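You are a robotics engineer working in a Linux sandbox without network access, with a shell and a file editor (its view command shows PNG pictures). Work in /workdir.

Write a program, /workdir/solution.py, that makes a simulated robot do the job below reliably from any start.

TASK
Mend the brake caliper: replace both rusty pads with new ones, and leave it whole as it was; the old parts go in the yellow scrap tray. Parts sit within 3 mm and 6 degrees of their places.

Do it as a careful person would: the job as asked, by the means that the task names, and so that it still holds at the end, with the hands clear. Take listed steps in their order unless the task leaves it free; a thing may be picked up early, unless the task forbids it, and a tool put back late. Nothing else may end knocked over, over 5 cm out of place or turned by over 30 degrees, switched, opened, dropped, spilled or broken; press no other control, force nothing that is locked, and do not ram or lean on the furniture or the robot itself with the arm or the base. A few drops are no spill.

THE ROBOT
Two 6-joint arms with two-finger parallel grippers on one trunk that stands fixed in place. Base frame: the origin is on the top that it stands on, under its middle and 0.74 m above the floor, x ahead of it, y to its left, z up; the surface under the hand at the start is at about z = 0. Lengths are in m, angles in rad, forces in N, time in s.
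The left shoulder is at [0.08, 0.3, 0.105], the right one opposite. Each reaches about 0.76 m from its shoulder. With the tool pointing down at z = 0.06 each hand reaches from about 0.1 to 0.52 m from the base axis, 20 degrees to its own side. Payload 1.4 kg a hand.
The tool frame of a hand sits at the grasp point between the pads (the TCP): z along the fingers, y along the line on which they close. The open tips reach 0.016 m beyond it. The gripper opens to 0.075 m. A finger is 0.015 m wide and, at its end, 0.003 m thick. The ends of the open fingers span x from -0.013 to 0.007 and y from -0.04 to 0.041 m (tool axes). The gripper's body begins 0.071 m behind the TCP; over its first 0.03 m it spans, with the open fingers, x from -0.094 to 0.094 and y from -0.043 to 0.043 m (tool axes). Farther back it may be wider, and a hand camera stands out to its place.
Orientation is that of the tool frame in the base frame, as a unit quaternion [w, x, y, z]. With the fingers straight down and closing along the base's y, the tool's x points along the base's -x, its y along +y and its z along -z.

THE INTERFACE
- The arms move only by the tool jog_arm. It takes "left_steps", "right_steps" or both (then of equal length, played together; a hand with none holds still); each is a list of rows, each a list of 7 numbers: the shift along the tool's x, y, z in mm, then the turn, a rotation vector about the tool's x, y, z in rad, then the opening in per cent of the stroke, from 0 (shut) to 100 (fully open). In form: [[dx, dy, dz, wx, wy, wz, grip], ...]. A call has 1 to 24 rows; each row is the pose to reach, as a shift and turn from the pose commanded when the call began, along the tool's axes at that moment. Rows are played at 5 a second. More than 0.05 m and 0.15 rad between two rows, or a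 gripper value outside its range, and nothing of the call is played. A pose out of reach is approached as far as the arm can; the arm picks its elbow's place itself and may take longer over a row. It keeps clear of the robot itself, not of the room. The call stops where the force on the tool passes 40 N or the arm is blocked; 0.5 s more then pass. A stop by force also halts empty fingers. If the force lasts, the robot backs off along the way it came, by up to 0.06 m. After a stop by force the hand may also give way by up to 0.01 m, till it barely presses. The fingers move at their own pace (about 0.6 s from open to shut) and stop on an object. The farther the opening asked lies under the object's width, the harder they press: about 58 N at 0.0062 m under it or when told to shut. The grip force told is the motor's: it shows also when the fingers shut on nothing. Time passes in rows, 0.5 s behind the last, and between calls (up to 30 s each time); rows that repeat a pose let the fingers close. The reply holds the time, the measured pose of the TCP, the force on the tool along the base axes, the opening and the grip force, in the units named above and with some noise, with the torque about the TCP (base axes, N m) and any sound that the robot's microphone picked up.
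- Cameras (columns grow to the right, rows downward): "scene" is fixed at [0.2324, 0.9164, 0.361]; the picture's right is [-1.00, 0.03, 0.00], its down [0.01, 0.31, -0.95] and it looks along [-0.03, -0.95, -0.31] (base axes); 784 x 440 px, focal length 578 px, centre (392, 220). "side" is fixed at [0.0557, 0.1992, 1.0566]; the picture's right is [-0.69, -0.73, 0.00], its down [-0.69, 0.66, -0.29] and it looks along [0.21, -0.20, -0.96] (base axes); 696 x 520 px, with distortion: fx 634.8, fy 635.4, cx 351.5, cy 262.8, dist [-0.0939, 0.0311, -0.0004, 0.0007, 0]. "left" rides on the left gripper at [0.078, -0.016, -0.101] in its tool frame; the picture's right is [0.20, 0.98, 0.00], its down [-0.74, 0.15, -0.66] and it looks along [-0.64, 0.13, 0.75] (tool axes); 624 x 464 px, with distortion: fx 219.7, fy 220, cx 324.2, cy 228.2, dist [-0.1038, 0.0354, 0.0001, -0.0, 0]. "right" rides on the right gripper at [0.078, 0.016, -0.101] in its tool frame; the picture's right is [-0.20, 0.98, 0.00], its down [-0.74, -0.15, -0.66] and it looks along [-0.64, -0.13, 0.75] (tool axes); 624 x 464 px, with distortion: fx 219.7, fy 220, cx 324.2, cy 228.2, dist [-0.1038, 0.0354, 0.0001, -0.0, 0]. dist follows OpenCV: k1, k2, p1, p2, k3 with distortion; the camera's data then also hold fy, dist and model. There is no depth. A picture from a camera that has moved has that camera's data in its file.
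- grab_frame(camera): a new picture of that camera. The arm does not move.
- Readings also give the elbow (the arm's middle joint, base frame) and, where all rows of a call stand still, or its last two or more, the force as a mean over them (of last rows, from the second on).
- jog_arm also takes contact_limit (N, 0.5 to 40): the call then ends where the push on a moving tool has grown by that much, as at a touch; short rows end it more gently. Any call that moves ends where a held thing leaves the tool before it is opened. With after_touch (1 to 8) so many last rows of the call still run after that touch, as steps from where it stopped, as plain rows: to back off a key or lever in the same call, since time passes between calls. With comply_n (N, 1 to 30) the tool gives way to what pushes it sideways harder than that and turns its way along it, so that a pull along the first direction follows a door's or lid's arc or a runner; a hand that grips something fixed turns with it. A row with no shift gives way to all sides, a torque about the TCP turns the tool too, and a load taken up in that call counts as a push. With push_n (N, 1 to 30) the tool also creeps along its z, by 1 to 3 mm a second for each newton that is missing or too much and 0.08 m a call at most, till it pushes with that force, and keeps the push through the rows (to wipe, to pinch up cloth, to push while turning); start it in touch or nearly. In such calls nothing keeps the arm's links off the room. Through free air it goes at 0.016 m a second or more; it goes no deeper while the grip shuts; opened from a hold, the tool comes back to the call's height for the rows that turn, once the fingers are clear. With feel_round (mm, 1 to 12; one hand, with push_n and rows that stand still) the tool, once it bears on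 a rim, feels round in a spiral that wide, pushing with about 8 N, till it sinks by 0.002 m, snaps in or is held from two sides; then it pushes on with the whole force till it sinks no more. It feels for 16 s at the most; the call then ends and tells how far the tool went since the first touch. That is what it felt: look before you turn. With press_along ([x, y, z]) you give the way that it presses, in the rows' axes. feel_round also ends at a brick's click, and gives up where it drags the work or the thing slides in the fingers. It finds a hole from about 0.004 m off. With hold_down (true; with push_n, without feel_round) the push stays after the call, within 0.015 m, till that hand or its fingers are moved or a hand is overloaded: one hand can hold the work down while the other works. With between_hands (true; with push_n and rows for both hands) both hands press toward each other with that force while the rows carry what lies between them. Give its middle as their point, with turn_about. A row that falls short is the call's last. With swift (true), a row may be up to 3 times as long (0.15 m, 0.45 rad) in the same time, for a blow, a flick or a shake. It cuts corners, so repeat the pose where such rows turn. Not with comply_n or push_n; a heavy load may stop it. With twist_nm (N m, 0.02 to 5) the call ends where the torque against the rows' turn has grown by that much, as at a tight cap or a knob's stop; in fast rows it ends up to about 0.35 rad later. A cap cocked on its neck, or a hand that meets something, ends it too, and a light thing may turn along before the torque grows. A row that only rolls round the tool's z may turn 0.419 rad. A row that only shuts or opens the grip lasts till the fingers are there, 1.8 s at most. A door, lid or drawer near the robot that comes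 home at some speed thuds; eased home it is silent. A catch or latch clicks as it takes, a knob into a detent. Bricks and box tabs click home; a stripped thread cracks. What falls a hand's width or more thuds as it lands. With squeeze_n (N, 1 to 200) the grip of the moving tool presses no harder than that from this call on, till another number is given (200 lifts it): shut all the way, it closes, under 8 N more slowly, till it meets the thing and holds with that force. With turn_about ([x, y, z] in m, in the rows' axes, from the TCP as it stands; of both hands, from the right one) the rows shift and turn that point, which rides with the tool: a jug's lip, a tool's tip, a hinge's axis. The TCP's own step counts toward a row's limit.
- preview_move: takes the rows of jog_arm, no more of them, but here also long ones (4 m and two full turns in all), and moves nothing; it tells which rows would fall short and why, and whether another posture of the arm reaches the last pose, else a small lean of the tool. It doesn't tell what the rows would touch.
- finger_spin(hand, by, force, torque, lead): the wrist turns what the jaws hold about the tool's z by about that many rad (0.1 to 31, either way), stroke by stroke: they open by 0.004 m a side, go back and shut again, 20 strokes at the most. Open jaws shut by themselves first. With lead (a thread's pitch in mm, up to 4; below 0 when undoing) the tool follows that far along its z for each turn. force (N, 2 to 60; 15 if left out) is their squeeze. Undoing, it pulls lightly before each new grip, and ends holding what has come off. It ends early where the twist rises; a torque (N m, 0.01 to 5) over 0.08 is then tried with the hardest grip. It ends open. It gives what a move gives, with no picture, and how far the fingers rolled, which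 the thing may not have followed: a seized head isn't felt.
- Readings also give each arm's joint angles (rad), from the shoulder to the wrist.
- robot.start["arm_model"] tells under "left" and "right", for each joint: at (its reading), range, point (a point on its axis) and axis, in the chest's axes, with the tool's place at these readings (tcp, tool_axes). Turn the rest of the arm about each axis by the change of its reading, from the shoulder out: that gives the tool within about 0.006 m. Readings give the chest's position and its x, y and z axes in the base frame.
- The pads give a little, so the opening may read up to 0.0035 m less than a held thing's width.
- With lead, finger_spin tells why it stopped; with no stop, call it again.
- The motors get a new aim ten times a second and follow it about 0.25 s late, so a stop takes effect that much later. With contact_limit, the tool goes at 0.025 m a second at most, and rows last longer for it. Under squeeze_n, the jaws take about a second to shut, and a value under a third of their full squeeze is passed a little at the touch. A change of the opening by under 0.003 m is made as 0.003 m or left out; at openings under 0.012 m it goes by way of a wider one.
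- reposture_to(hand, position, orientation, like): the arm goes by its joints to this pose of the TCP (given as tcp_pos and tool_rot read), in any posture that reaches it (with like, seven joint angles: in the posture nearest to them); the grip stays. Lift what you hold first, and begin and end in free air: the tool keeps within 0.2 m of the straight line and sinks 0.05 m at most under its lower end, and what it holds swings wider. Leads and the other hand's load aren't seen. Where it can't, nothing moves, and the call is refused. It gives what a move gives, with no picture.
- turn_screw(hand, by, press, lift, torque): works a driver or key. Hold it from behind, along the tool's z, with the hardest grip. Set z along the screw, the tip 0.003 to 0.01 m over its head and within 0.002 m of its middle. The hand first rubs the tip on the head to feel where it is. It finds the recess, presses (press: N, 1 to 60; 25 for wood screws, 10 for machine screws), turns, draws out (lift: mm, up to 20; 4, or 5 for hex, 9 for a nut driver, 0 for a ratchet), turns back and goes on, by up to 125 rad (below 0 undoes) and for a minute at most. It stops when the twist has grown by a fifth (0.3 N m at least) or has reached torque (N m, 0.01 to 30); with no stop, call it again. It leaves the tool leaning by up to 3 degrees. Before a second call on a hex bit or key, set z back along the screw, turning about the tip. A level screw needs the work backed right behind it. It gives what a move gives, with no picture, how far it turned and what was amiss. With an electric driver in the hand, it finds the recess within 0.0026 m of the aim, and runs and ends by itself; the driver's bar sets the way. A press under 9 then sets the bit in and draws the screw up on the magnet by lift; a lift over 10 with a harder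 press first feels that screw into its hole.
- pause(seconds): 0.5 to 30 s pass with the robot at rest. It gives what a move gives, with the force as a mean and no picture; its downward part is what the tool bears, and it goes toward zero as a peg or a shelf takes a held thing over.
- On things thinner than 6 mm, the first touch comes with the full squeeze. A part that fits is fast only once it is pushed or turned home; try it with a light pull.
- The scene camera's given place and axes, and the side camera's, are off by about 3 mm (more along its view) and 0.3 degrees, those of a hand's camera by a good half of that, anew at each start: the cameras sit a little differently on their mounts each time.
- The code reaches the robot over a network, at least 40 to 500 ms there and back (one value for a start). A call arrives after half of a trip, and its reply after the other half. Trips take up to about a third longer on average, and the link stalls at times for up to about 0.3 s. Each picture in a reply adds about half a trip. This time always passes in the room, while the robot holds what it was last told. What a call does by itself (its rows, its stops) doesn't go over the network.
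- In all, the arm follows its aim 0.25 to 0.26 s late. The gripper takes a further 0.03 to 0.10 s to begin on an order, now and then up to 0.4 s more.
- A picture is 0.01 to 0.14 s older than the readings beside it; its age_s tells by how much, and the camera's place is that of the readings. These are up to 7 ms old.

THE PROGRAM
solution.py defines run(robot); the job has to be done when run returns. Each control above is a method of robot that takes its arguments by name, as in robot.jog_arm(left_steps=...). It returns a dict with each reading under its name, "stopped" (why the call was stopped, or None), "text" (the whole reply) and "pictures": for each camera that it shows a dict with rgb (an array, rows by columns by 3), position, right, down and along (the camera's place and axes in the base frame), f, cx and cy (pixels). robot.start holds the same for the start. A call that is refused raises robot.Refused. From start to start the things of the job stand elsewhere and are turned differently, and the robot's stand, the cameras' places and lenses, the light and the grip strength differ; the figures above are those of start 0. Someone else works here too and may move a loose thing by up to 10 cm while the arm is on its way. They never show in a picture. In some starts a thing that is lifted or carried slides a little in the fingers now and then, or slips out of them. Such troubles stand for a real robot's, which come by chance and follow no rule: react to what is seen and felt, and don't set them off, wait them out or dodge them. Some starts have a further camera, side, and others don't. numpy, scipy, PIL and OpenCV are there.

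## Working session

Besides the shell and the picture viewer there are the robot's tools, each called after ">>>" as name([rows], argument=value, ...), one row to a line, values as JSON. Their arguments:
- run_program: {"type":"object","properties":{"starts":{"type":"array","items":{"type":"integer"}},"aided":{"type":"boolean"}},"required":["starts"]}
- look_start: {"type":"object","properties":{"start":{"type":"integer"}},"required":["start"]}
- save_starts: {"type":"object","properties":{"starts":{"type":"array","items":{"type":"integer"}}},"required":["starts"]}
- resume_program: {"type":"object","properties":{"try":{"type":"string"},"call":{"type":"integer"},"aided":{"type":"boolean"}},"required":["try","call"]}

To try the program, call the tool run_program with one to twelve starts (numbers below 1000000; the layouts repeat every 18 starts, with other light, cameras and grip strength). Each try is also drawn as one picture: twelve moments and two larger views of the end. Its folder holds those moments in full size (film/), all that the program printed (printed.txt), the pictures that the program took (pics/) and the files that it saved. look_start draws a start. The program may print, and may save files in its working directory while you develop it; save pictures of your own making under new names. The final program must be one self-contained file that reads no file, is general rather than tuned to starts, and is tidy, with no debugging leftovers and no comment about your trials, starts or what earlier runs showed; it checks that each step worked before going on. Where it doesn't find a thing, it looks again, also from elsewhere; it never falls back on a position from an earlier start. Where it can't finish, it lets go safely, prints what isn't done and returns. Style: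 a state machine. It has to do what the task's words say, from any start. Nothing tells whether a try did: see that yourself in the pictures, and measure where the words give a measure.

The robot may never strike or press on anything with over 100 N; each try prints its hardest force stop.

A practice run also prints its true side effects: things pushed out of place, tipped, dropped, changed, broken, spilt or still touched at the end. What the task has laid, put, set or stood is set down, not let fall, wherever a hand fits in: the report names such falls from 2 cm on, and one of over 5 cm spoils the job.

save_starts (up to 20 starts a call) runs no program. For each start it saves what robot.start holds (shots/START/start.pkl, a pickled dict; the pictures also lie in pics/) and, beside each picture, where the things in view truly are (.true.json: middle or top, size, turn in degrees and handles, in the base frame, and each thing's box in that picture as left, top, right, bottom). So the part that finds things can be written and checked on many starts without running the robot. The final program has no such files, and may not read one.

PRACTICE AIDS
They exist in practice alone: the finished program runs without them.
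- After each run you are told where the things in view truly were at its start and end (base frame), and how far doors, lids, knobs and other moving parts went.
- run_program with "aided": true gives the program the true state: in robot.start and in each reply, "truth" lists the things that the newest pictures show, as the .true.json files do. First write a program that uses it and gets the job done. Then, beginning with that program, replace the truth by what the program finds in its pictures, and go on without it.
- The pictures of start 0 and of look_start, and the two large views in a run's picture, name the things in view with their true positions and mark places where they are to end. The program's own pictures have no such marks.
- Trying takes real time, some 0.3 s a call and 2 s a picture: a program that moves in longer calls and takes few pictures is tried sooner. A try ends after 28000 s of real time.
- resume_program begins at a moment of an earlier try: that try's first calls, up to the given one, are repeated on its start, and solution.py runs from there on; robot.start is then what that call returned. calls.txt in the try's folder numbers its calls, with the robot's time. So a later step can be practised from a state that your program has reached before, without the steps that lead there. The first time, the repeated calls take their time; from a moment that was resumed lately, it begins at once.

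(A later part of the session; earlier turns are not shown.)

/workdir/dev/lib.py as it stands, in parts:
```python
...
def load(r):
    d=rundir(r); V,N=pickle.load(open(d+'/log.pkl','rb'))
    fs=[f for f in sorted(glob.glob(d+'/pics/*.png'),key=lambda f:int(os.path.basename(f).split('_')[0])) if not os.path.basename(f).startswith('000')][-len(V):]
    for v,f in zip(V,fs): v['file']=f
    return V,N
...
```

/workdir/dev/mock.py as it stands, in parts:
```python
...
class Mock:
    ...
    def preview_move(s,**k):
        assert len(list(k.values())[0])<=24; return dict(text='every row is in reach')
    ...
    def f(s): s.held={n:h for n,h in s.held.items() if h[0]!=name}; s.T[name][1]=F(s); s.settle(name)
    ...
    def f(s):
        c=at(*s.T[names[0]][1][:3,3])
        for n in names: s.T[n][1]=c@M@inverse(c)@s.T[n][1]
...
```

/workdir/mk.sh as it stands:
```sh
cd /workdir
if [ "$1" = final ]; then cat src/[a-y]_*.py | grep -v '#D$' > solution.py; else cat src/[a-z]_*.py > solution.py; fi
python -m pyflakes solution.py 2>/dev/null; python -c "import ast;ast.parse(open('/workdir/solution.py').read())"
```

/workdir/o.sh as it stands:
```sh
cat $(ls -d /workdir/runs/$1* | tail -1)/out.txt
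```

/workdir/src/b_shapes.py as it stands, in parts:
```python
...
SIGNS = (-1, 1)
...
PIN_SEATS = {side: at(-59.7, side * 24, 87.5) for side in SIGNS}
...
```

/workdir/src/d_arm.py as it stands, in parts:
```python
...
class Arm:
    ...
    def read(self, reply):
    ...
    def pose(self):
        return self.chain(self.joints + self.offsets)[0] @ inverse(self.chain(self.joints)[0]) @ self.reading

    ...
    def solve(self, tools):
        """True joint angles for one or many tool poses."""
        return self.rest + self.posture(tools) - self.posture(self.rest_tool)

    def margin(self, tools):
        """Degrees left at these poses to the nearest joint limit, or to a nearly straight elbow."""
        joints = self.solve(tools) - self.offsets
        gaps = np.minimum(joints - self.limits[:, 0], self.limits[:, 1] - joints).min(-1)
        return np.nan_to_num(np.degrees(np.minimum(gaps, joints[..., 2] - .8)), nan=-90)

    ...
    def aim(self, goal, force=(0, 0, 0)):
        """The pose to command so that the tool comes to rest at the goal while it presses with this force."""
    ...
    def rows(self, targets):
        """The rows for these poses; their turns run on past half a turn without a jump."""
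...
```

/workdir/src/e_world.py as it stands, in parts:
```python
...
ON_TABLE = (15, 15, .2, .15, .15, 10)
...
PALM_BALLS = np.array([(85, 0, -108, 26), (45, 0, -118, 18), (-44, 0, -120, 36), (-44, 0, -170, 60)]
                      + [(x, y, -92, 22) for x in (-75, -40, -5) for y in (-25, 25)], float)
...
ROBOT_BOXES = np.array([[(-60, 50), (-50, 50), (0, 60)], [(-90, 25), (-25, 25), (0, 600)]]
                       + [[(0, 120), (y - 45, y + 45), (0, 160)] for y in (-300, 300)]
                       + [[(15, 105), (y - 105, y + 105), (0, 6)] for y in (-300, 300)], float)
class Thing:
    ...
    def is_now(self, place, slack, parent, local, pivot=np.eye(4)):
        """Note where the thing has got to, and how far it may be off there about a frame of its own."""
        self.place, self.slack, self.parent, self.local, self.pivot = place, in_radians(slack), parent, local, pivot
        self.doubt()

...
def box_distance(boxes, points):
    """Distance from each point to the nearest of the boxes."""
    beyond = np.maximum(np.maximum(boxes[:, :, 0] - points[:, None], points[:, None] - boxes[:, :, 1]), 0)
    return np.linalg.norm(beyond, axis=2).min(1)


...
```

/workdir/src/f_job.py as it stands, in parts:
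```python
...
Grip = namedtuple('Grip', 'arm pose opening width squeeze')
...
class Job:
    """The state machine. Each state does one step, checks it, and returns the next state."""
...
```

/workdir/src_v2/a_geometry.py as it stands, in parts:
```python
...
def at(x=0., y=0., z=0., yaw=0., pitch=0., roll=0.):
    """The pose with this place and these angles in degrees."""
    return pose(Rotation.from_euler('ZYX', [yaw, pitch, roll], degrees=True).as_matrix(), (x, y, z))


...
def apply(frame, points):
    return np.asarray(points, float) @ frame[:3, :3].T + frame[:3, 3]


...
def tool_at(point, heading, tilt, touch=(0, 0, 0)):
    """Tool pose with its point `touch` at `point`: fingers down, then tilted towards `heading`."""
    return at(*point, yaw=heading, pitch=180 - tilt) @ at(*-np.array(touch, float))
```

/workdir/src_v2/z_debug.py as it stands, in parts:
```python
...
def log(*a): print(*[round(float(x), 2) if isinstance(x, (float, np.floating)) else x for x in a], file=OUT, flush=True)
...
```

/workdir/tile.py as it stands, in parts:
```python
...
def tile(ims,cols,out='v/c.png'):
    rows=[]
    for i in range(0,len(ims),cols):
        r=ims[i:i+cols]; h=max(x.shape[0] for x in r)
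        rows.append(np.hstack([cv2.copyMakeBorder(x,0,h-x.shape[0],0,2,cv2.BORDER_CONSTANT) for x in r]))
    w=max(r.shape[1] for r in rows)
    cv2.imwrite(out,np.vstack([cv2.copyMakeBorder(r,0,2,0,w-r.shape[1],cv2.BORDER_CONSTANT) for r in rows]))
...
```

```bash
cd /workdir && python -c "
import pickle,numpy as np
for k,l in enumerate(pickle.load(open('dev/lay.pkl','rb'))): print(k,(np.array(l[0])*1000).round(),(np.array(l[1])*1000).round(),round(l[2]))
"; head -60 runs/018_start9/out.txt; ls shots/9/pics
```

```text
0 [310.  50.] [178. -78.] -36
1 [360. 100.] [ 241. -105.] 0
2 [360. -50.] [ 393. -261.] 6
3 [310. -50.] [ 365. -307.] 11
4 [260. 100.] [336. -81.] 2
5 [360. 100.] [ 328. -138.] -3
6 [360. 100.] [ 282. -156.] 24
7 [360. 150.] [197. -61.] 40
8 [260. 100.] [159. -99.] -18
9 [260.  50.] [ 346. -208.] 30
10 [260. 100.] [147. -54.] -29
11 [310.  50.] [ 230. -136.] 38
12 [310.  50.] [ 331. -149.] 0
13 [360. 100.] [217. -89.] 23
14 [360.  50.] [ 348. -175.] 10
15 [360. 150.] [ 312. -106.] -25
16 [360. 150.] [385. -78.] 12
17 [310.   0.] [ 300. -201.] 26
== survey None None 0.0
calibrate left 0.92 [-1.34  0.86 -0.66]
calibrate right 0.78 [ 0.76 -0.22  1.06]
discover caliper [(0.77, array([262.,  42.,   0.]), 0), (0.68, array([254.,  28.,   0.]), -10), (0.68, array([266.,  28.,   0.]), 0)]
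identify [0.81 0.23 0.77 0.8 ]
  #2 n0 caliper q0.81 n901 l0.91 [-0.7 -3.0 5.2 -1.1 -1.3 -1.3] 
  #3 n1 caliper q0.80 n888 l0.88 [0.2 -1.1 0.1 -0.2 -0.1 -0.0] 
  #4 n2 caliper q0.85 n411 l0.88 [-0.5 3.4 0.5 0.1 -0.1 0.1] 
discover tray [(0.85, array([244., 316.,   0.]), 10), (0.85, array([238., 304.,   0.]), 0), (0.82, array([210., 332.,   0.]), -80)]
identify [0.05 0.22 0.03 0.32 0.01]
  #5 n3 caliper q0.78 n255 l0.95 [-0.2 -0.3 0.2 -0.0 0.1 0.1] 
discover tray [(0.76, array([266., 308.,   0.]), -10), (0.76, array([266., 302.,   0.]), 0), (0.65, array([244., 280.,   0.]), 30)]
identify [0.03 0.11 0.01 0.   0.01]
  #6 n4 caliper q0.76 n641 l0.89 [-0.2 -0.6 0.3 -0.1 0.0 -0.2] 
discover tray [(0.56, array([234., 268.,   0.]), -80), (0.55, array([282., 268.,   0.]), 60), (0.47, array([ 566., -386.,    0.]), 10)]
identify [0.   0.05 0.14 0.1 ]
discover tray [(0.58, array([252., 410.,   0.]), -40), (0.58, array([246., 416.,   0.]), -60)]
identify [0. 0.]
  #8 n5 caliper q0.79 n836 l0.82 [0.2 -0.4 0.1 0.0 -0.0 0.0] 
discover tray [(0.84, array([212., 280.,   0.]), 0), (0.83, array([212., 286.,   0.]), -20), (0.77, array([234., 260.,   0.]), -40)]
identify [0.33 0.03 0.03 0.05 0.07]
discover tray [(0.84, array([212., 346.,   0.]), -30), (0.84, array([212., 346.,   0.]), 0), (0.82, array([216., 380.,   0.]), -10)]
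identify [0.02 0.31 0.03 0.12 0.  ]
  #10 n6 caliper q0.75 n378 l0.83 [-0.8 -1.2 0.8 -0.2 -0.0 -0.0] BAD
  #10 n7 caliper q0.73 n376 l0.82 [-0.7 -1.1 0.8 -0.2 -0.0 -0.0] 
discover tray [(0.37, array([ 578., -400.,    0.]), 80), (0.36, array([ 560., -388.,    0.]), -90)]
identify []
  #11 n8 caliper q0.79 n879 l0.88 [0.3 0.3 0.4 -0.0 -0.0 0.0] 
discover tray [(0.44, array([ 590., -400.,    0.]), 0), (0.44, array([ 584., -394.,    0.]), -10)]
identify []
  #12 n9 caliper q0.78 n591 l0.88 [1.1 0.8 1.1 0.1 0.2 0.8] 
discover tray [(0.54, array([254., 260.,   0.]), -20), (0.54, array([260., 272.,   0.]), -10)]
identify [0. 0.]
discover tray [(0.44, array([ 476., -358.,    0.]), 10), (0.44, array([ 476., -358.,    0.]), 20)]
identify []
TROUBLE the tray is not to be found 
== regroup None None 59.1
== take pin -1 59.1
  #14 n10 caliper q0.72 n666 l0.84 [0.6 -0.6 1.2 -0.2 -0.1 -0.0] 
  #14 n11 pin q0.62 n123 l0.71 [0.3 -0.1 -0.0 0.0 -0.3 0.5] 
  #15 n12 caliper q0.65 n500 l0.93 [-0.2 0.1 -0.2 -0.1 0.1 -0.1] BAD
  #15 n13 caliper q0.64 n494 l0.93 [-0.2 0.1 -0.2 -0.1 0.1 -0.1] 
  #15 n14 pin q0.66 n95 l0.66 [0.1 -0.1 0.0 0.0 -0.2 0.1] 
grasp pin 13.6 [0.6 0.3 -0.6 0.1 -0.2 -0.3]
== park_pin pin -1 70.9
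  slide 4 F0.0 [3.6 -0.3 -0.3 -0.1 -0.8 -0.0] [2.0, -2.3, -0.5]  [(0, 0, 87, 0.0, 0)]
  slide 5 F1.2 [4.1 -0.5 -0.8 -0.2 -0.9 -0.2] [4.2, -1.9, -0.7]  [(0, 0, 87, 0.0, 0)]
  slide 6 F2.6 [4.1 -0.8 -0.6 -0.2 -1.0 -0.2] [4.8, -2.9, -0.8]  [(0, 0, 87, 0.0, 0)]
  slide 7 F4.1 [4.1 -0.8 -0.5 0.0 -1.3 -0.1] [7.5, 1.8, -0.1]  [(0, 0, 87, 0.0, 0)]
  slide 8 F5.5 [3.4 -0.6 -0.7 0.3 -1.2 -0.3] [9.0, 3.6, 0.7]  [(1, 0, 87, 0.0, 0)]
  slide 9 F6.7 [3.4 -0.4 -0.8 0.3 -1.2 -0.4] [10.4, -0.7, -0.6]  [(2, 0, 87, 0.0, 0)]
  slide 11 F7.9 [2.0 -0.5 -0.8 0.3 -1.2 -0.4] [10.2, -0.1, 0.1]  [(5, 0, 87, 0.0, 0)]
  slide 14 F8.6 [2.1 -0.1 -1.0 0.3 -1.2 -0.5] [10.6, -1.2, 0.7]  [(8, 0, 87, 0.0, 0)]
  slide 16 F9.4 [2.9 -0.1 -0.8 0.4 -1.1 -0.7] [10.5, 0.1, 0.0]  [(9, 0, 87, 0.0, 0)]
  slide 18 F10.4 [0.7 0.0 -0.6 0.5 -0.6 -0.8] [10.6, 1.4, 0.1]  [(13, 0, 87, 0.0, -1)]
  slide 23 F10.7 [0.1 0.1 -0.4 0.6 -0.7 -0.8] [10.1, 0.9, 0.6]  [(19, 0, 87, 0.0, -1)]
  slide 27 F10.7 [-0.3 0.1 -0.4 0.7 -0.7 -0.9] [11.1, 2.1, -0.1]  [(24, 0, 87, 0.0, -1)]
  slide 33 F10.6 [1.0 0.4 0.1 0.7 -0.8 -0.8] [11.7, -1.3, -0.5]  [(28, 0, 87, 0.0, -1)]
  slide 36 F11.0 [4.8 0.3 0.1 0.7 -0.8 -0.8] [11.8, -0.5, 0.1]  [(28, 0, 87, 0.0, -1)]
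  slide 37 F12.7 [2.5 0.1 0.1 0.2 -0.7 -0.9] [9.9, -2.3, 0.3]  [(30, 0, 87, 0.0, -1)]
000_left.json
000_left.png
000_left.true.json
000_right.json
000_right.png
000_right.true.json
000_scene.json
000_scene.png
000_scene.true.json
000_side.json
000_side.png
000_side.true.json
```

```bash
cd /workdir && python - <<'E'
import pickle,numpy as np
s=pickle.load(open('shots/9/start.pkl','rb'))
print(s['arm_model']['left'])
E
grep -n "" runs/018_start9/calls.txt | sed -n '20,50p' | cut -c1-260
```

```text
{'at': [0.00489, 0.43371, 0.0, 1.26885, 1.43414, 1.56731, 0.00576], 'range': [[-2.58309, 3.01942], [-1.53589, 2.05949], [0.0, 0.0], [0.03491, 3.05433], [-1.53589, 1.53589], [0.03491, 3.10669], [-2.05949, 2.05949]], 'point': [[0.06, 0.3, -0.0409], [0.08, 0.2999, 0.0], [0.08, 0.2999, 0.0], [0.1909, 0.2993, 0.2396], [0.4417, 0.2981, 0.2669], [0.4816, 0.298, 0.1931], [0.4422, 0.298, 0.1576]], 'axis': [[0.0, 0.0, -1.0], [0.0048, 1.0, 0.0], [0.0, 0.0, 0.0], [0.0048, 1.0, 0.0], [0.0048, 1.0, 0.0], [1.0, -0.0048, 0.0049], [-0.0048, 0.0035, 1.0]], 'slides': [False, False, False, False, False, False, False], 'tcp': [0.3989, 0.2975, 0.0264], 'tool_axes': [[-1.0, -0.0008, -0.0048], [-0.0008, 1.0, -0.0035], [0.0048, -0.0035, -1.0]]}
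20:20 40.0 s grab_frame
21:21 45.7 s jog_arm
22:22 45.9 s grab_frame
23:23 49.2 s jog_arm
24:24 49.4 s grab_frame
25:25 53.7 s jog_arm
26:26 55.8 s jog_arm
27:27 56.0 s grab_frame
28:28 59.1 s jog_arm
29:29 59.2 s grab_frame
30:30 63.5 s jog_arm
31:31 63.6 s grab_frame
32:32 65.5 s jog_arm
33:33 65.7 s grab_frame
34:34 68.1 s jog_arm
35:35 69.0 s jog_arm
36:36 70.9 s jog_arm
37:37 71.8 s jog_arm
38:38 72.8 s jog_arm
39:39 73.8 s jog_arm
40:40 74.7 s jog_arm
41:41 75.6 s jog_arm
42:42 76.5 s jog_arm
43:43 77.3 s jog_arm
44:44 78.3 s jog_arm
45:45 79.2 s jog_arm
46:46 80.1 s jog_arm
47:47 81.0 s jog_arm
48:48 81.8 s jog_arm
49:49 82.8 s jog_arm
50:50 83.7 s jog_arm
```

```bash
cd /workdir && cat > dev/w1.py <<'E'
exec(open('/workdir/dev/mock.py').read())
m=Mock(9); job=Job(m); b=job.bench
def hg(arm,heading,tilt): return Grip(arm, tool_at((5.7,0,0),heading,tilt,(-1.5,0,8)),30,13.5,200)
for cx in (260,310,360):
  for cy in (-50,0,50,100,150):
    job.caliper.is_now('table',ON_TABLE,None,at(cx,cy))
    for side in SIGNS:
        pin=job.pins[side]; fr=np.array([job.caliper.pose@PIN_SEATS[side]@at(x=-d) for d in (0,35,72)])
        out=[]
        for arm in job.arms:
            for h,t in ((0,30),(0,20),(0,15),(180,-15),(180,-20),(180,-30),(180,-40)):
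                g=hg(arm,h,t)
                mar=np.minimum(arm.margin(fr@g.pose),arm.margin(at(z=60)@fr@g.pose)).min()
                balls=np.vstack([apply(f@g.pose,PALM_BALLS[:,:3]) for f in fr]); gap=(box_distance(ROBOT_BOXES,balls)-np.tile(PALM_BALLS[:,3],3)).min()
                out.append(f'{mar:4.0f}/{min(gap,99):3.0f}')
        print(cx,f'{cy:4d}',f'{side:2d}',' '.join(out[:7]),'|',' '.join(out[7:]))
E
python dev/w1.py
```

```text
260  -50 -1    3/ 15    2/ 23    2/ 23    4/ -6    5/-10    6/-11    6/-11 |    9/ 15    9/ 23    8/ 23    8/ -6    8/-10    8/-11    8/-11
260  -50  1    7/-25    7/-25    6/-25    8/-38    8/-52    9/-59    9/-59 |    9/-25    9/-25    8/-25    9/-38    9/-52   10/-59    9/-59
260    0 -1    7/-26    7/-26    6/-26    8/-38    8/-52    9/-60    9/-60 |    9/-26    9/-26    8/-26    9/-38    9/-52   10/-60    9/-60
260    0  1    9/-26    9/-26    8/-26    9/-38    9/-52   10/-60    9/-60 |    7/-26    7/-26    6/-26    8/-38    8/-52    9/-60    9/-60
260   50 -1    9/-25    9/-25    8/-25    9/-38    9/-52   10/-59    9/-59 |    7/-25    7/-25    6/-25    8/-38    8/-52    9/-59    9/-59
260   50  1    9/ 15    9/ 23    8/ 23    8/ -6    8/-10    8/-11    8/-11 |    3/ 15    2/ 23    2/ 23    4/ -6    5/-10    6/-11    6/-11
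260  100 -1    9/ 16    9/ 25    8/ 25    8/ -5    8/ -8    8/ -9    7/ -9 |    3/ 16    2/ 25    1/ 25    4/ -5    5/ -8    6/ -9    6/ -9
260  100  1    6/ 54    7/ 72    7/ 73    5/ 41    5/ 39    4/ 39    3/ 39 |   -5/ 54  -13/ 72  -22/ 73   -4/ 41   -2/ 39   -1/ 39   -0/ 39
260  150 -1    6/ 56    7/ 74    7/ 75    4/ 43    5/ 41    4/ 41    3/ 41 |   -6/ 56  -15/ 74  -28/ 75   -4/ 43   -3/ 41   -1/ 41   -1/ 41
260  150  1    3/ 36    4/ 38    4/ 39   -1/ 34   -1/ 34   -3/ 34   -4/ 29 |  -90/ 36  -90/ 38  -90/ 39  -90/ 34  -90/ 34  -90/ 34  -90/ 29
310  -50 -1    8/ 30    4/ 36    0/ 41    6/ 27    8/ 16   11/ -1   13/-10 |   16/ 30   13/ 36   12/ 41    1/ 27    4/ 16    8/ -1   11/-10
310  -50  1   12/  0    9/ 12    8/ 19    9/ 12   11/ -2   14/-27   16/-48 |   15/  0   12/ 12   11/ 19    5/ 12    7/ -2   11/-27   14/-48
310    0 -1   12/  0    9/ 12    8/ 19    9/ 12   10/ -2   14/-27   16/-48 |   15/  0   12/ 12   10/ 19    6/ 12    8/ -2   11/-27   14/-48
310    0  1   15/  0   12/ 12   10/ 19    6/ 12    8/ -2   11/-27   14/-48 |   12/  0    9/ 12    8/ 19    9/ 12   10/ -2   14/-27   16/-48
310   50 -1   15/  0   12/ 12   11/ 19    5/ 12    7/ -2   11/-27   14/-48 |   12/  0    9/ 12    8/ 19    9/ 12   11/ -2   14/-27   16/-48
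310   50  1   16/ 30   13/ 36   12/ 41    1/ 27    4/ 16    8/ -1   11/-10 |    8/ 30    4/ 36    0/ 41    6/ 27    8/ 16   11/ -1   13/-10
310  100 -1   16/ 31   13/ 38   12/ 42    1/ 28    3/ 17    8/  1   11/ -8 |    7/ 31    4/ 38   -0/ 42    6/ 28    8/ 17   11/  1   13/ -8
310  100  1   15/ 76   13/ 80   11/ 83   -5/ 62   -2/ 55    3/ 44    7/ 40 |   -8/ 76  -90/ 80  -90/ 83   -2/ 62    1/ 55    5/ 44    7/ 40
310  150 -1   15/ 78   13/ 82   11/ 85   -5/ 64   -3/ 57    2/ 46    7/ 42 |   -9/ 78  -90/ 82  -90/ 85   -2/ 64    0/ 57    4/ 46    7/ 42
310  150  1   14/ 39   12/ 47   10/ 52  -14/ 34  -11/ 34   -5/ 34   -0/ 29 |  -90/ 39  -90/ 47  -90/ 52  -90/ 34  -90/ 34  -90/ 34  -12/ 29
360  -50 -1   11/ 65   -2/ 75  -13/ 81    4/ 71    5/ 59    7/ 37    9/ 19 |   22/ 65   17/ 75   14/ 81   -8/ 71   -7/ 59   -4/ 37   -2/ 19
360  -50  1   16/ 50   11/ 62    6/ 69    1/ 62    2/ 48    5/ 23    6/  2 |   20/ 50   15/ 62   12/ 69   -3/ 62   -2/ 48    1/ 23    2/  2
360    0 -1   16/ 50   11/ 62    6/ 69    1/ 62    2/ 48    4/ 23    6/  2 |   20/ 50   15/ 62   11/ 69   -3/ 62   -1/ 48    1/ 23    2/  2
360    0  1   20/ 50   15/ 62   11/ 69   -3/ 62   -1/ 48    1/ 23    2/  2 |   16/ 50   11/ 62    6/ 69    1/ 62    2/ 48    5/ 23    6/  2
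360   50 -1   20/ 50   15/ 62   12/ 69   -3/ 62   -2/ 48    1/ 23    2/  2 |   16/ 50   11/ 62    6/ 69    1/ 62    2/ 48    5/ 23    6/  2
360   50  1   22/ 65   17/ 75   14/ 81   -8/ 71   -7/ 59   -4/ 37   -2/ 19 |   11/ 65   -2/ 75  -13/ 81    4/ 71    5/ 59    7/ 37    9/ 19
360  100 -1   22/ 66   17/ 76   14/ 82   -8/ 72   -7/ 60   -4/ 38   -3/ 20 |   10/ 66   -4/ 76  -15/ 82    4/ 72    5/ 60    7/ 38    9/ 20
360  100  1   23/ 98   17/ 99   15/ 99  -15/ 85  -14/ 85  -11/ 69   -9/ 57 |  -90/ 98  -90/ 99  -90/ 99  -10/ 85   -0/ 85    9/ 69   11/ 57
360  150 -1   23/ 99   17/ 99   15/ 99  -16/ 84  -14/ 83  -11/ 71   -9/ 59 |  -90/ 99  -90/ 99  -90/ 99  -12/ 84   -2/ 83    8/ 71   11/ 59
360  150  1   23/ 55   18/ 55   15/ 57  -25/ 37  -23/ 35  -20/ 34  -18/ 29 |  -90/ 55  -90/ 55  -90/ 57  -90/ 37  -90/ 35  -90/ 34   -6/ 29
```

View /workdir/shots/9/pics/000_scene.png

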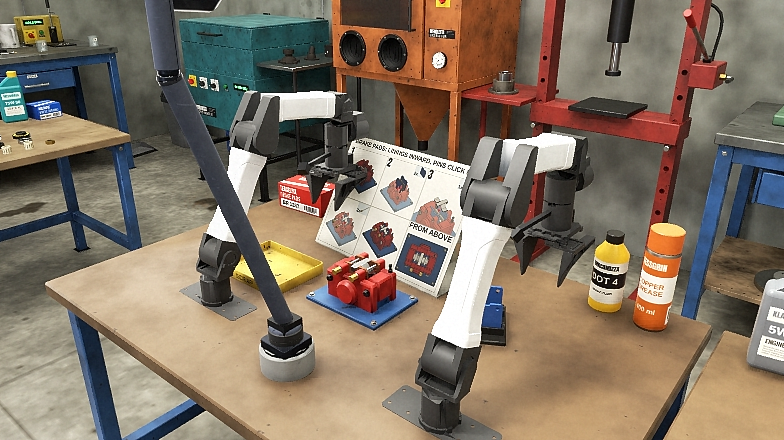

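```bash
cd /workdir && cat > src/y_test.py <<'E'

def run(robot):
    job = Job(robot); arm = job.left
    for cx, y in ((260, 26), (260, -24), (260, 74), (310, 26)):
        for tilt in (30, 15, 0, -10, -20):
            g = tool_at((5.7, 0, 0), 0, tilt, (-1.5, 0, 8))
            ds = list(range(0, 81, 8))
            tools = [at(cx - 59.7 - d, y, 87.5) @ g for d in ds]
            res = []
            for z in (0, 35):
                try:
                    t = robot.preview_move(**arm.rows([arm.aim(at(z=z) @ t) for t in tools]))['text']
                except Exception as e:
                    t = repr(e)
                log(cx, y, tilt, z, arm.margin(np.array(tools)).min(), t[:420])
E
sh mk.sh
```

```text
(no output)
```

>>> run_program(starts=[9])

```text
start 9: the program ran to its end; ended at 8 s after 40 calls; force stops 0; side effects: none; picture: runs/019_start9/film.png
truly, at the start (base frame, m): new blue pad middle [0.316, -0.225, 0.043], turned -60.0 degrees; new blue pad middle [0.377, -0.191, 0.043], turned -60.0 degrees; pad spring middle [0.26, 0.05, 0.087], turned -90.0 degrees; pad pin middle [0.252, 0.074, 0.087], turned -90.0 degrees; pad pin middle [0.252, 0.026, 0.087], turned -90.0 degrees; rusty pad middle [0.246, 0.05, 0.063], turned -90.0 degrees; rusty pad middle [0.274, 0.05, 0.063], turned 90.0 degrees; scrap top [0.22, 0.305, 0.004], turned -90.0 degrees; pad holder middle [0.346, -0.208, 0.013], turned -60.0 degrees; leaflet middle [0.484, 0.13, 0.133], turned -95.0 degrees; brake fluid bottle middle [0.58, -0.37, 0.088], turned -90.0 degrees; yellow scrap tray middle [0.22, 0.305, 0.014], turned -90.0 degrees; copper grease can middle [0.57, -0.47, 0.108], turned -105.0 degrees; brake pad box middle [0.57, 0.54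, 0.038], turned -86.0 degrees; engine oil bottle middle [0.57, -0.7, 0.112], turned -82.0 degrees
truly, at the end (base frame, m): new blue pad middle [0.316, -0.225, 0.043], turned -60.0 degrees; new blue pad middle [0.377, -0.191, 0.043], turned -60.0 degrees; pad spring middle [0.26, 0.05, 0.087], turned -90.0 degrees; pad pin middle [0.252, 0.074, 0.087], turned -90.0 degrees; pad pin middle [0.252, 0.026, 0.087], turned -90.0 degrees; rusty pad middle [0.246, 0.05, 0.063], turned -90.0 degrees; rusty pad middle [0.274, 0.05, 0.063], turned 90.0 degrees; scrap top [0.22, 0.305, 0.004], turned -90.0 degrees; pad holder middle [0.346, -0.208, 0.013], turned -60.0 degrees; leaflet middle [0.484, 0.13, 0.133], turned -95.0 degrees; brake fluid bottle middle [0.58, -0.37, 0.088], turned -90.0 degrees; yellow scrap tray middle [0.22, 0.305, 0.014], turned -90.0 degrees; copper grease can middle [0.57, -0.47, 0.108], turned -105.0 degrees; brake pad box middle [0.57, 0.54, 0.038], turned -86.0 degrees; engine oil bottle middle [0.57, -0.7, 0.112], turned -82.0 degrees
```

```bash
cd /workdir && rm src/y_test.py; sh o.sh 019 | cut -c1-330
```

```text
260 26 30 0 21.68 left hand would fall short: row 9, 10, 11 (row 9: the arm would meet the robot's body; short by 0.01 m and 0.0 rad; no clear posture reaches the last pose from here; it does with the tool turned by [-0.227, 0.0, -0.122] rad about the base axes)
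260 26 30 35 21.68 left hand would fall short: row 10, 11 (row 10: the arm would meet the robot's body; short by 0.006 m and 0.0 rad; no clear posture reaches the last pose from here; it does with the tool turned by [-0.227, 0.0, -0.122] rad about the base axes)
260 26 15 0 21.55 every row is in reach
260 26 15 35 21.55 every row is in reach
260 26 0 0 17.65 every row is in reach
260 26 0 35 17.65 every row is in reach
260 26 -10 0 12.03 every row is in reach
260 26 -10 35 12.03 every row is in reach
260 26 -20 0 5.81 every row is in reach
260 26 -20 35 5.81 every row is in reach
260 -24 30 0 20.21 every row is in reach
260 -24 30 35 20.21 every row is in reach
260 -24 15 0 19.74 every row is in reach
260 -24 15 35 19.74 every row is in reach
260 -24 0 0 14.57 every row is in reach
260 -24 0 35 14.57 every row is in reach
260 -24 -10 0 8.8 every row is in reach
260 -24 -10 35 8.8 every row is in reach
260 -24 -20 0 2.31 every row is in reach
260 -24 -20 35 2.31 every row is in reach
260 74 30 0 21.12 every row is in reach
260 74 30 35 21.12 every row is in reach
260 74 15 0 21.47 every row is in reach
260 74 15 35 21.47 every row is in reach
260 74 0 0 19.06 every row is in reach
260 74 0 35 19.06 every row is in reach
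260 74 -10 0 13.5 every row is in reach
260 74 -10 35 13.5 every row is in reach
260 74 -20 0 7.44 every row is in reach
260 74 -20 35 7.44 every row is in reach
310 26 30 0 27.6 every row is in reach
310 26 30 35 27.6 every row is in reach
310 26 15 0 23.89 every row is in reach
310 26 15 35 23.89 every row is in reach
310 26 0 0 15.59 every row is in reach
310 26 0 35 15.59 every row is in reach
310 26 -10 0 8.07 every row is in reach
310 26 -10 35 8.07 every row is in reach
310 26 -20 0 -0.02 every row is in reach
310 26 -20 35 -0.02 every row is in reach
```

```bash
cd /workdir && sh mk.sh; grep -E "slide|==" runs/018_start10/out.txt | head -42 | cut -c1-130; sed -n 60,110p runs/018_start9/out.txt | cut -c1-150
```

```text
== survey None None 0.0
== take pin -1 29.3
== park_pin pin -1 44.5
  slide 5 F0.0 [3.6 -0.5 0.2 -0.1 -0.8 -0.1] [4.4, -0.2, 0.1]  [(0, 0, 87, 0.0, 0)]
  slide 7 F1.2 [4.0 -0.4 -0.1 -0.1 -0.8 -0.1] [4.6, -2.0, -0.2]  [(0, 0, 87, 0.0, 0)]
  slide 8 F2.6 [4.3 -0.7 -0.9 0.2 -1.2 0.1] [5.0, 2.1, 0.3]  [(0, 0, 87, 0.0, 1)]
  slide 8 F4.1 [4.2 0.1 -0.8 0.3 -1.4 0.1] [8.5, 1.3, -0.4]  [(0, 0, 87, 0.0, 0)]
  slide 9 F5.5 [4.5 0.7 -1.0 0.4 -1.2 -0.2] [9.1, -1.6, 0.0]  [(1, 0, 87, 0.0, 0)]
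  slide 9 F7.1 [2.6 1.6 -0.9 0.6 -1.1 -0.3] [9.7, 1.5, -0.1]  [(2, 0, 87, 0.0, 0)]
  slide 11 F7.9 [3.7 2.0 -1.3 0.7 -1.1 -0.4] [9.3, 0.8, -0.1]  [(4, 0, 87, 0.0, 0)]
  slide 13 F9.2 [1.4 2.4 -0.9 0.7 -0.9 -0.6] [9.5, -2.5, 1.2]  [(7, 0, 87, 0.0, 0)]
  slide 16 F9.7 [1.0 2.2 -0.8 0.9 -0.6 -0.5] [10.9, 2.6, 1.8]  [(11, 0, 87, 0.0, 0)]
  slide 20 F10.0 [1.2 2.5 -1.1 1.1 -0.7 -0.4] [10.4, 0.5, 2.1]  [(15, 0, 87, 0.0, 1)]
  slide 24 F10.4 [0.1 2.7 -0.9 1.2 -0.5 -0.8] [9.1, 3.0, 0.9]  [(20, 0, 87, -1.0, 0)]
  slide 29 F10.4 [-0.7 2.9 -0.9 1.3 -0.3 -0.6] [10.6, -1.1, 1.0]  [(26, 0, 87, -1.0, 0)]
  slide 35 F10.1 [-1.0 2.6 -0.6 0.8 -0.4 -0.4] [10.3, -0.2, 1.3]  [(32, 0, 87, 0.0, 0)]
  slide 41 F9.8 [0.5 2.6 -0.6 1.0 -0.2 -0.6] [9.7, 2.3, -0.2]  [(36, 0, 87, -1.0, 0)]
  slide 46 F9.9 [1.1 2.6 -0.7 1.0 -0.3 -0.5] [9.8, -0.5, 0.7]  [(41, 0, 87, -1.0, 1)]
  slide 50 F10.3 [-9.8 2.8 -2.9 0.8 2.5 -1.0] [5.6, -1.4, 3.0] pop [(57, 1, 85, -1.0, 3)]
  slide 65 F0.0 [-2.7 -0.6 -0.9 -0.2 1.1 -0.5] [1.1, -0.3, -0.1]  [(67, 0, 86, 0.0, 2)]
  slide 70 F0.0 [-0.9 -0.6 -1.0 -0.1 0.7 -0.4] [0.6, 1.9, 0.4]  [(70, 0, 86, 0.0, 2)]
== take pin 1 69.9
== park_pin pin 1 78.3
  slide 5 F0.0 [4.2 -0.4 -0.1 0.1 -0.7 0.2] [4.1, -1.1, -0.5]  [(0, 0, 87, 0.0, 0)]
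  slide 6 F1.4 [4.0 -0.5 -0.4 0.2 -1.1 0.1] [5.3, -0.3, -0.7]  [(0, 0, 87, 0.0, 0)]
  slide 7 F2.7 [4.5 -0.2 -0.2 -0.1 -1.0 0.3] [6.8, -1.3, 0.6]  [(0, 0, 87, 0.0, 0)]
  slide 7 F4.2 [4.0 0.8 -0.8 0.3 -1.1 0.1] [6.5, 0.9, -0.1]  [(0, 0, 87, 0.0, 0)]
  slide 8 F5.5 [3.0 1.3 -0.9 0.4 -1.2 0.0] [6.5, -2.2, 0.8]  [(2, 0, 87, 0.0, 0)]
  slide 10 F6.5 [3.0 1.7 -0.7 0.7 -0.9 -0.0] [8.6, 0.1, 0.0]  [(4, 0, 87, 0.0, 0)]
  slide 12 F7.5 [1.9 2.3 -0.7 1.0 -0.8 -0.3] [9.4, 1.9, 1.2]  [(7, 0, 87, 0.0, 0)]
  slide 15 F8.2 [1.0 2.6 -0.7 1.1 -0.8 -0.3] [8.6, 1.5, 1.8]  [(11, 0, 87, 0.0, 0)]
  slide 19 F8.5 [1.1 2.5 -0.3 0.8 -0.6 -0.1] [9.8, -0.9, 1.7]  [(15, 0, 87, 0.0, 0)]
  slide 23 F8.9 [0.0 2.6 -0.0 0.7 -0.5 -0.2] [9.4, 0.0, 2.6]  [(20, 0, 87, 0.0, 0)]
  slide 28 F8.9 [-0.3 2.4 -0.3 1.0 -0.5 -0.1] [8.1, 1.1, 0.8]  [(25, 0, 87, 0.0, 0)]
  slide 33 F8.8 [0.2 2.8 -0.3 1.0 -0.5 -0.1] [8.4, -0.3, 1.7]  [(30, 0, 87, 0.0, 0)]
  slide 38 F8.8 [0.0 3.0 -0.1 1.0 -0.3 -0.2] [7.8, 0.9, -0.8]  [(35, 0, 87, 0.0, 0)]
  slide 43 F8.8 [0.3 2.9 -0.0 1.2 -0.3 -0.3] [8.9, 0.2, -0.3]  [(40, 0, 87, 0.0, 0)]
  slide 48 F8.9 [-3.2 3.1 -1.4 1.1 0.8 -0.5] [5.7, -0.1, 3.3]  [(49, 0, 86, 0.0, 1)]
  slide 57 F7.7 [-15.4 3.9 -3.9 0.9 4.7 -1.2] [0.4, 0.2, -0.7] pop [(72, 2, 84, -2.0, 4)]
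  slide 70 F0.0 [0.8 0.7 -0.3 0.5 -0.3 0.2] [-0.3, -1.5, -0.3]  [(70, 0, 86, 0.0, 1)]
== take spring 0 108.2
== set_down spring 0 124.5
  slide 37 F12.7 [2.5 0.1 0.1 0.2 -0.7 -0.9] [9.9, -2.3, 0.3]  [(30, 0, 87, 0.0, -1)]
  slide 39 F13.6 [5.0 0.2 0.0 0.4 -0.7 -0.9] [9.9, -1.0, 0.3]  [(30, 0, 87, 0.0, -1)]
  slide 39 F15.4 [4.9 0.2 0.0 0.4 -0.7 -0.9] [9.5, -2.2, 1.4]  [(30, 0, 87, 0.0, -1)]
  slide 39 F17.2 [4.9 0.2 0.0 0.4 -0.7 -0.9] [9.7, -1.6, 0.1]  [(30, 0, 87, 0.0, -1)]
  slide 39 F18.9 [4.9 0.2 0.0 0.4 -0.7 -0.9] [9.6, -2.2, 0.2]  [(30, 0, 87, 0.0, -1)]
  slide 39 F20.6 [4.9 0.3 0.0 0.4 -0.7 -0.9] [10.1, -1.3, 0.3]  [(30, 0, 87, 0.0, -1)]
  slide 39 F22.4 [4.9 0.3 0.0 0.2 -0.7 -0.9] [10.1, -1.9, 0.1]  [(30, 0, 87, 0.0, -1)]
  slide 39 F24.0 [4.9 0.3 0.0 0.2 -0.7 -0.9] [9.9, -1.9, 0.7]  [(30, 0, 87, 0.0, -1)]
  #16 n15 pin q0.69 n111 l0.64 [-0.9 0.1 -1.0 0.0 -4.7 -0.2] 
    in hand [0.7 0.1 0.5 0.0 -4.7 0.3] 13.6
  #16 n16 caliper q0.65 n516 l0.89 [4.8 2.7 2.3 -0.0 -0.5 0.4] 
drawn 21.86 [(22, 0, 87, 0.0, -1)]
  slide 27 F0.0 [4.3 -0.7 0.7 0.5 -0.5 0.0] [-7.1, -0.8, -9.5]  [(22, 0, 87, 0.0, -1)]
  slide 27 F1.4 [4.6 -0.7 0.9 0.1 -0.9 -0.2] [-6.7, -2.2, -11.5]  [(22, 0, 87, 0.0, -1)]
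  slide 28 F3.0 [4.4 -0.7 0.4 -0.0 -0.9 -0.1] [-5.5, 2.3, -8.3]  [(22, 0, 87, 0.0, -1)]
  slide 28 F4.0 [4.6 -0.8 0.4 0.1 -1.1 -0.3] [-3.8, -3.6, -2.9]  [(22, 0, 87, 0.0, -1)]
  #17 n17 pin q0.87 n118 l0.70 [-0.4 -0.0 -0.0 0.0 -0.2 0.1] 
    in hand [1.1 0.1 0.5 0.0 -4.9 0.2] 13.3
  #17 n18 caliper q0.63 n520 l0.89 [1.3 0.5 0.6 -0.1 -0.1 0.2] BAD
  #17 n19 caliper q0.63 n516 l0.89 [1.3 0.5 0.6 -0.1 -0.1 0.2] 
drawn 19.01 [(18, 0, 87, 0.0, 0)]
  slide 24 F0.0 [4.5 -0.2 0.9 0.0 -0.8 -0.0] [-8.4, -1.7, -1.8]  [(18, 0, 87, 0.0, -1)]
  slide 24 F1.5 [4.6 -0.4 0.7 -0.1 -1.0 -0.1] [-8.0, 1.4, -4.9]  [(18, 0, 87, 0.0, -1)]
  slide 25 F3.0 [4.5 -0.3 0.9 -0.3 -1.1 -0.2] [-7.5, -2.2, -7.2]  [(18, 0, 87, 0.0, -1)]
  slide 25 F4.0 [4.6 -0.5 0.8 -0.2 -1.3 -0.1] [-4.9, -4.1, -6.1]  [(18, 0, 87, 0.0, -1)]
  #18 n20 pin q0.74 n101 l0.65 [-0.4 0.0 -0.0 -0.1 -0.1 -0.0] 
    in hand [1.5 0.1 0.5 0.1 -5.0 0.2] 13.3
  #18 n21 caliper q0.65 n534 l0.90 [0.8 0.6 0.0 -0.0 -0.0 0.1] BAD
  #18 n22 caliper q0.65 n531 l0.90 [0.7 0.5 0.1 -0.0 -0.0 0.1] 
drawn 14.42 [(14, 0, 87, 0.0, -1)]
  slide 19 F0.0 [4.6 -0.4 0.9 0.4 -0.7 -0.1] [-8.2, 0.3, -4.5]  [(13, 0, 87, 0.0, -1)]
  slide 20 F1.5 [4.5 -0.5 0.8 0.4 -0.9 -0.2] [-8.8, 2.1, -6.3]  [(13, 0, 87, 0.0, -1)]
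  slide 20 F3.0 [4.5 -0.5 0.5 0.2 -0.9 -0.2] [-6.9, 1.4, -3.5]  [(13, 0, 87, 0.0, -1)]
  slide 20 F4.0 [4.4 -0.8 0.5 0.4 -1.1 -0.3] [-4.0, 0.3, -4.0]  [(13, 0, 87, 0.0, -1)]
  #19 n23 pin q0.68 n86 l0.66 [-0.3 -0.0 -0.3 0.1 0.0 0.2] 
    in hand [1.8 0.1 0.8 0.0 -4.9 -0.0] 13.3
  #19 n24 caliper q0.68 n537 l0.95 [0.5 0.1 0.3 -0.0 -0.0 0.1] 
drawn 9.44 [(8, 0, 87, 0.0, 0)]
  #20 n25 caliper q0.71 n367 l0.76 [-2.9 -2.4 -0.8 -0.2 0.4 -0.3] 
  #20 n26 pin q0.46 n108 l0.70 [1.9 0.1 0.2 -0.0 0.1 0.2] 
released 7.58 [(6, 0, 87, -1.0, 0)]
TROUBLE the pin is not parked as it should be [([-8, 24, 87], -90.0, 90), ([-14, -24, 87], -91.0, 90)]
== regroup pin -1 129.2
== take pin -1 129.2
RESYNC left [36.93 -0.46 21.8  -0.02 -0.18  0.04]
  #21 n27 caliper q0.69 n642 l0.85 [-1.3 -0.6 -0.6 -0.0 0.2 -0.2] 
  #21 n28 pin q0.66 n130 l0.73 [0.3 -0.1 0.0 -0.0 -0.1 0.3] 
  #22 n29 caliper q0.65 n515 l0.90 [0.4 -0.3 0.2 -0.1 -0.0 -0.1] 
  #22 n30 pin q0.68 n88 l0.63 [-0.2 0.1 0.1 -0.0 0.1 -0.1] 
grasp pin 13.6 [-0.8 0.1 -0.4 -0.4 0.1 0.4]
== park_pin pin -1 140.1
```

```bash
cd /workdir && cat > dev/w2.py <<'E'
exec(open('/workdir/dev/mock.py').read())
m=Mock(9); job=Job(m); a=job.left
for z in (135,160,190,220):
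  print('z',z)
  for t in (-10,0,8,20,35):
    print(' tilt',t,[int(a.margin(tool_at((60+r,300,z),0,t))) for r in range(60,500,30)])
print(np.degrees(a.limits)); print(np.degrees(a.solve(tool_at((200,300,190),0,8))),np.degrees(a.solve(tool_at((200,300,190),0,20))))
E
python dev/w2.py; cat runs/018_start9/printed.txt | head
```

```text
z 135
 tilt -10 [-4, -1, 0, 2, 2, 2, 1, 0, -2, -7, -13, -90, -90, -90, -90]
 tilt 0 [-2, 1, 5, 7, 9, 10, 10, 9, 8, 5, 1, -4, -90, -90, -90]
 tilt 8 [0, 4, 8, 11, 14, 16, 17, 17, 16, 15, 13, 9, 2, -90, -90]
 tilt 20 [2, 8, 13, 18, 22, 25, 27, 29, 30, 30, 29, 27, 24, 14, -2]
 tilt 35 [4, 12, 19, 26, 31, 37, 41, 44, 47, 48, 49, 49, 48, 41, 31]
z 160
 tilt -10 [-9, -6, -4, -3, -2, -3, -4, -6, -9, -13, -23, -90, -90, -90, -90]
 tilt 0 [-7, -3, 0, 2, 3, 4, 4, 3, 2, 0, -5, -13, -90, -90, -90]
 tilt 8 [-4, 0, 3, 6, 9, 10, 11, 11, 11, 9, 6, 2, -10, -90, -90]
 tilt 20 [-1, 4, 9, 13, 17, 20, 22, 23, 24, 24, 23, 21, 18, 5, -19]
 tilt 35 [2, 9, 15, 21, 27, 32, 35, 39, 41, 42, 43, 43, 42, 35, 25]
z 190
 tilt -10 [-15, -13, -11, -10, -9, -10, -11, -13, -17, -24, -90, -90, -90, -90, -90]
 tilt 0 [-12, -9, -6, -4, -3, -2, -2, -3, -5, -8, -15, -90, -90, -90, -90]
 tilt 8 [-10, -6, -2, 0, 2, 3, 4, 4, 3, 1, -1, -7, -90, -90, -90]
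 tilt 20 [-5, 0, 3, 7, 11, 13, 15, 17, 17, 17, 16, 13, 8, -10, -90]
 tilt 35 [0, 5, 11, 17, 21, 26, 29, 32, 34, 36, 36, 36, 35, 26, 15]
z 220
 tilt -10 [-22, -19, -18, -17, -16, -17, -18, -21, -27, -90, -90, -90, -90, -90, -90]
 tilt 0 [-18, -15, -12, -11, -9, -9, -9, -11, -14, -19, -90, -90, -90, -90, -90]
 tilt 8 [-15, -11, -8, -6, -4, -2, -2, -2, -4, -6, -11, -90, -90, -90, -90]
 tilt 20 [-10, -5, -1, 1, 4, 7, 9, 10, 10, 9, 8, 5, -8, -90, -90]
 tilt 35 [-4, 1, 7, 12, 16, 20, 23, 26, 28, 29, 29, 29, 26, 16, 3]
[[-148.  173.]
 [ -88.  118.]
 [   2.  175.]
 [ -88.   88.]
 [   2.  178.]
 [-118.  118.]]
[ -0.04 -23.8  107.24  88.56  89.99  -0.04] [ -0.05 -34.34 112.77  81.57  89.98  -0.04]
Trouble: the tray is not to be found.
Trouble: the pin is not parked as it should be.
Trouble: the pin is not where it was.
Trouble: the pin is not parked as it should be.
Trouble: the pin is not parked as it should be.
Trouble: the pin is not parked as it should be.
Trouble: the pin is not parked as it should be.
Trouble: the pin is not parked as it should be.
Trouble: the pin is not parked as it should be.
Trouble: the pin is not parked as it should be.
```

```bash
cd /workdir && grep -hE "TROUBLE" runs/01[4-8]*/out.txt | cut -c1-60 | sed 's/\[.*//' | sort | uniq -c | sort -rn; grep -n -A32 "== take spring" runs/018_start2/out.txt | cut -c1-170 | tail -62
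```

```text
     14 TROUBLE the pin is not parked as it should be 
     12 TROUBLE there is no way to take the new pad 
     12 TROUBLE the spring is not where it was 
     10 TROUBLE the spring is not in the fingers as it was 
      9 TROUBLE the spring is not to be found 
      9 TROUBLE the left hand was stopped: stopped in row 1 (left ha
      5 TROUBLE something slipped out of the left hand 
      4 TROUBLE there is no way to take the spring 
      3 TROUBLE the new pad is not where it was 
      2 TROUBLE the pin is not where it was 
      2 TROUBLE the pin is not seated as it should be 
      2 TROUBLE the holder is not where it was 
      1 TROUBLE the tray is not to be found 
      1 TROUBLE the spring does not lie in the notches 
      1 TROUBLE the new pad is not in the fingers as it was 
      1 TROUBLE the left hand was stopped: stopped in row 4 (left ha
      1 TROUBLE the left hand was stopped: stopped in row 3 (left ha
      1 TROUBLE something slipped out of the right hand 
113-  #20 n43 caliper q0.66 n321 l0.77 [1.0 -1.0 0.9 -0.3 -0.0 0.0] BAD
114-  #20 n44 caliper q0.64 n310 l0.82 [1.0 -0.9 0.9 -0.2 -0.1 -0.0] 
115-  #20 n45 spring q0.80 n142 l0.75 [0.1 0.0 -0.2 0.1 0.2 -0.1] 
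116-grasp spring 49.5 [-0.1 0.1 0.6 -0.1 -0.2 0.1]
117-  #21 n46 spring q0.80 n149 l0.77 [-0.1 0.3 -0.9 0.9 -0.0 0.2] 
118-    in hand [0.1 -0.1 0.9 0.0 0.9 -0.2] 49.5
119-== set_down spring 0 160.8
120-spot [215.  -5.] 45.0
121-  #22 n47 spring q0.48 n68 l0.80 [0.1 -0.5 -5.0 -1.7 -1.3 0.9] 
122-    in hand [0.3 -0.3 6.0 0.3 -1.2 -1.1] 49.5
123-bare 0.89 0.95
124-  lower 4 [5.4 -9.2 9.0 -1.8 -1.4 0.0] [2.4, -1.1, 6.5]
125-  #23 n48 spring q0.80 n198 l0.96 [5.8 -8.9 0.3 -0.1 0.0 -1.0] 
126-== take old pad -1 177.1
127-  #24 n49 caliper q0.71 n491 l0.86 [1.5 -0.2 2.0 -0.3 -0.1 0.2] 
128-  #24 n50 old pad q0.77 n153 l0.63 [-0.2 0.0 0.0 0.0 0.4 -0.1] 
129-  #25 n51 caliper q0.71 n396 l0.88 [0.5 -0.8 0.7 -0.2 -0.0 -0.3] BAD
130-  #25 n52 caliper q0.68 n387 l0.87 [0.6 -0.7 0.6 -0.2 -0.1 -0.3] 
131-  #25 n53 old pad q0.89 n145 l0.62 [-0.1 0.2 -0.1 -0.1 0.2 0.0] 
132-grasp old pad 4.7 [0.6 0.0 -0.3 -0.1 0.2 0.1]
133-  #26 n54 old pad q0.69 n112 l0.52 [-0.1 -0.6 0.1 -0.3 0.0 -0.2] 
134-    in hand [-0.2 0.0 -0.1 0.0 -0.3 0.2] 4.7
135-== lay_in_tray old pad -1 191.0
136-  #27 n55 old pad q0.72 n147 l0.54 [0.3 -0.1 -0.7 -0.0 -0.2 -0.2] 
137-    in hand [-0.5 0.0 0.4 -0.2 -0.5 0.3] 4.7
138-  #27 n56 tray q0.94 n212 l0.93 [-6.5 2.5 -0.7 0.1 0.2 -0.0] 
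139-tray 25.0 0.5
140-  #28 n57 old pad q0.37 n91 l0.37 [2.3 -1.2 -0.8 0.0 -1.4 1.7] BAD
--
295:== take spring 0 461.4
296-  #64 n120 spring q0.89 n198 l0.92 [-0.1 2.4 0.5 -0.1 -0.0 0.3] 
297-  #65 n121 spring q0.77 n212 l0.89 [0.8 -2.6 0.8 -0.2 -0.1 -0.1] 
298-  #66 n122 spring q0.76 n159 l0.75 [0.6 -0.1 0.0 -0.0 0.0 0.0] 
299-grasp spring 49.5 [0.5 -1.1 -0.4 -0.0 -0.2 0.0]
300-  #67 n123 spring q0.76 n125 l0.67 [-0.3 0.3 0.1 0.4 0.6 -0.2] 
301-    in hand [0.2 0.1 -0.1 0.2 0.7 0.2] 49.5
302-== seat_spring spring 0 476.4
303-  #68 n124 spring q0.25 n51 l0.28 [0.1 0.7 -4.4 -1.1 -0.1 -0.6] BAD
304-  #68 n125 spring q0.09 n12 l0.40 [0.0 0.0 -0.2 -0.0 -0.0 0.0] BAD
305-TROUBLE the spring is not in the fingers as it was [([-2, 4, 113], -90.0, 53)]
306-== regroup spring 0 481.5
307-== seat_spring spring 0 481.5
308-  #69 n126 spring q0.33 n61 l0.34 [-0.1 0.2 -3.9 -0.8 -0.0 0.2] BAD
309-  #69 n127 spring q0.29 n54 l0.33 [-0.1 -0.0 -4.1 -0.2 -0.0 0.1] BAD
310-TROUBLE the spring is not in the fingers as it was [([-1, 3, 114], -89.0, 53)]
311-== regroup spring 0 484.2
312-== seat_spring spring 0 484.2
313-  #70 n128 spring q0.26 n53 l0.35 [-0.1 0.1 -3.9 -0.9 -0.2 0.1] BAD
314-  #70 n129 spring q0.25 n50 l0.34 [-0.1 -0.0 -4.1 -0.3 -0.0 0.1] BAD
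315-TROUBLE the spring is not in the fingers as it was [([-1, 3, 114], -89.0, 53)]
316-== regroup spring 0 487.0
317-== seat_spring spring 0 487.0
318-  #71 n130 spring q0.14 n28 l0.41 [0.0 -0.1 2.7 0.5 0.0 -0.1] BAD
319-  #71 n131 spring q0.18 n38 l0.27 [0.0 0.0 -5.0 -0.2 -0.1 -0.1] BAD
320-TROUBLE the spring is not in the fingers as it was [([-1, 3, 113], -89.0, 53)]
321-== regroup spring 0 489.8
322-== seat_spring spring 0 489.8
323-  #72 n132 spring q0.27 n53 l0.27 [-0.7 -0.9 -6.3 -2.4 0.4 1.0] BAD
324-  #72 n133 spring q0.17 n39 l0.27 [0.0 0.0 -5.1 -0.1 -0.2 -0.1] BAD
325-TROUBLE the spring is not in the fingers as it was [([-1, 3, 113], -89.0, 53)]
326-== regroup spring 0 492.6
327-== seat_spring spring 0 492.6
```

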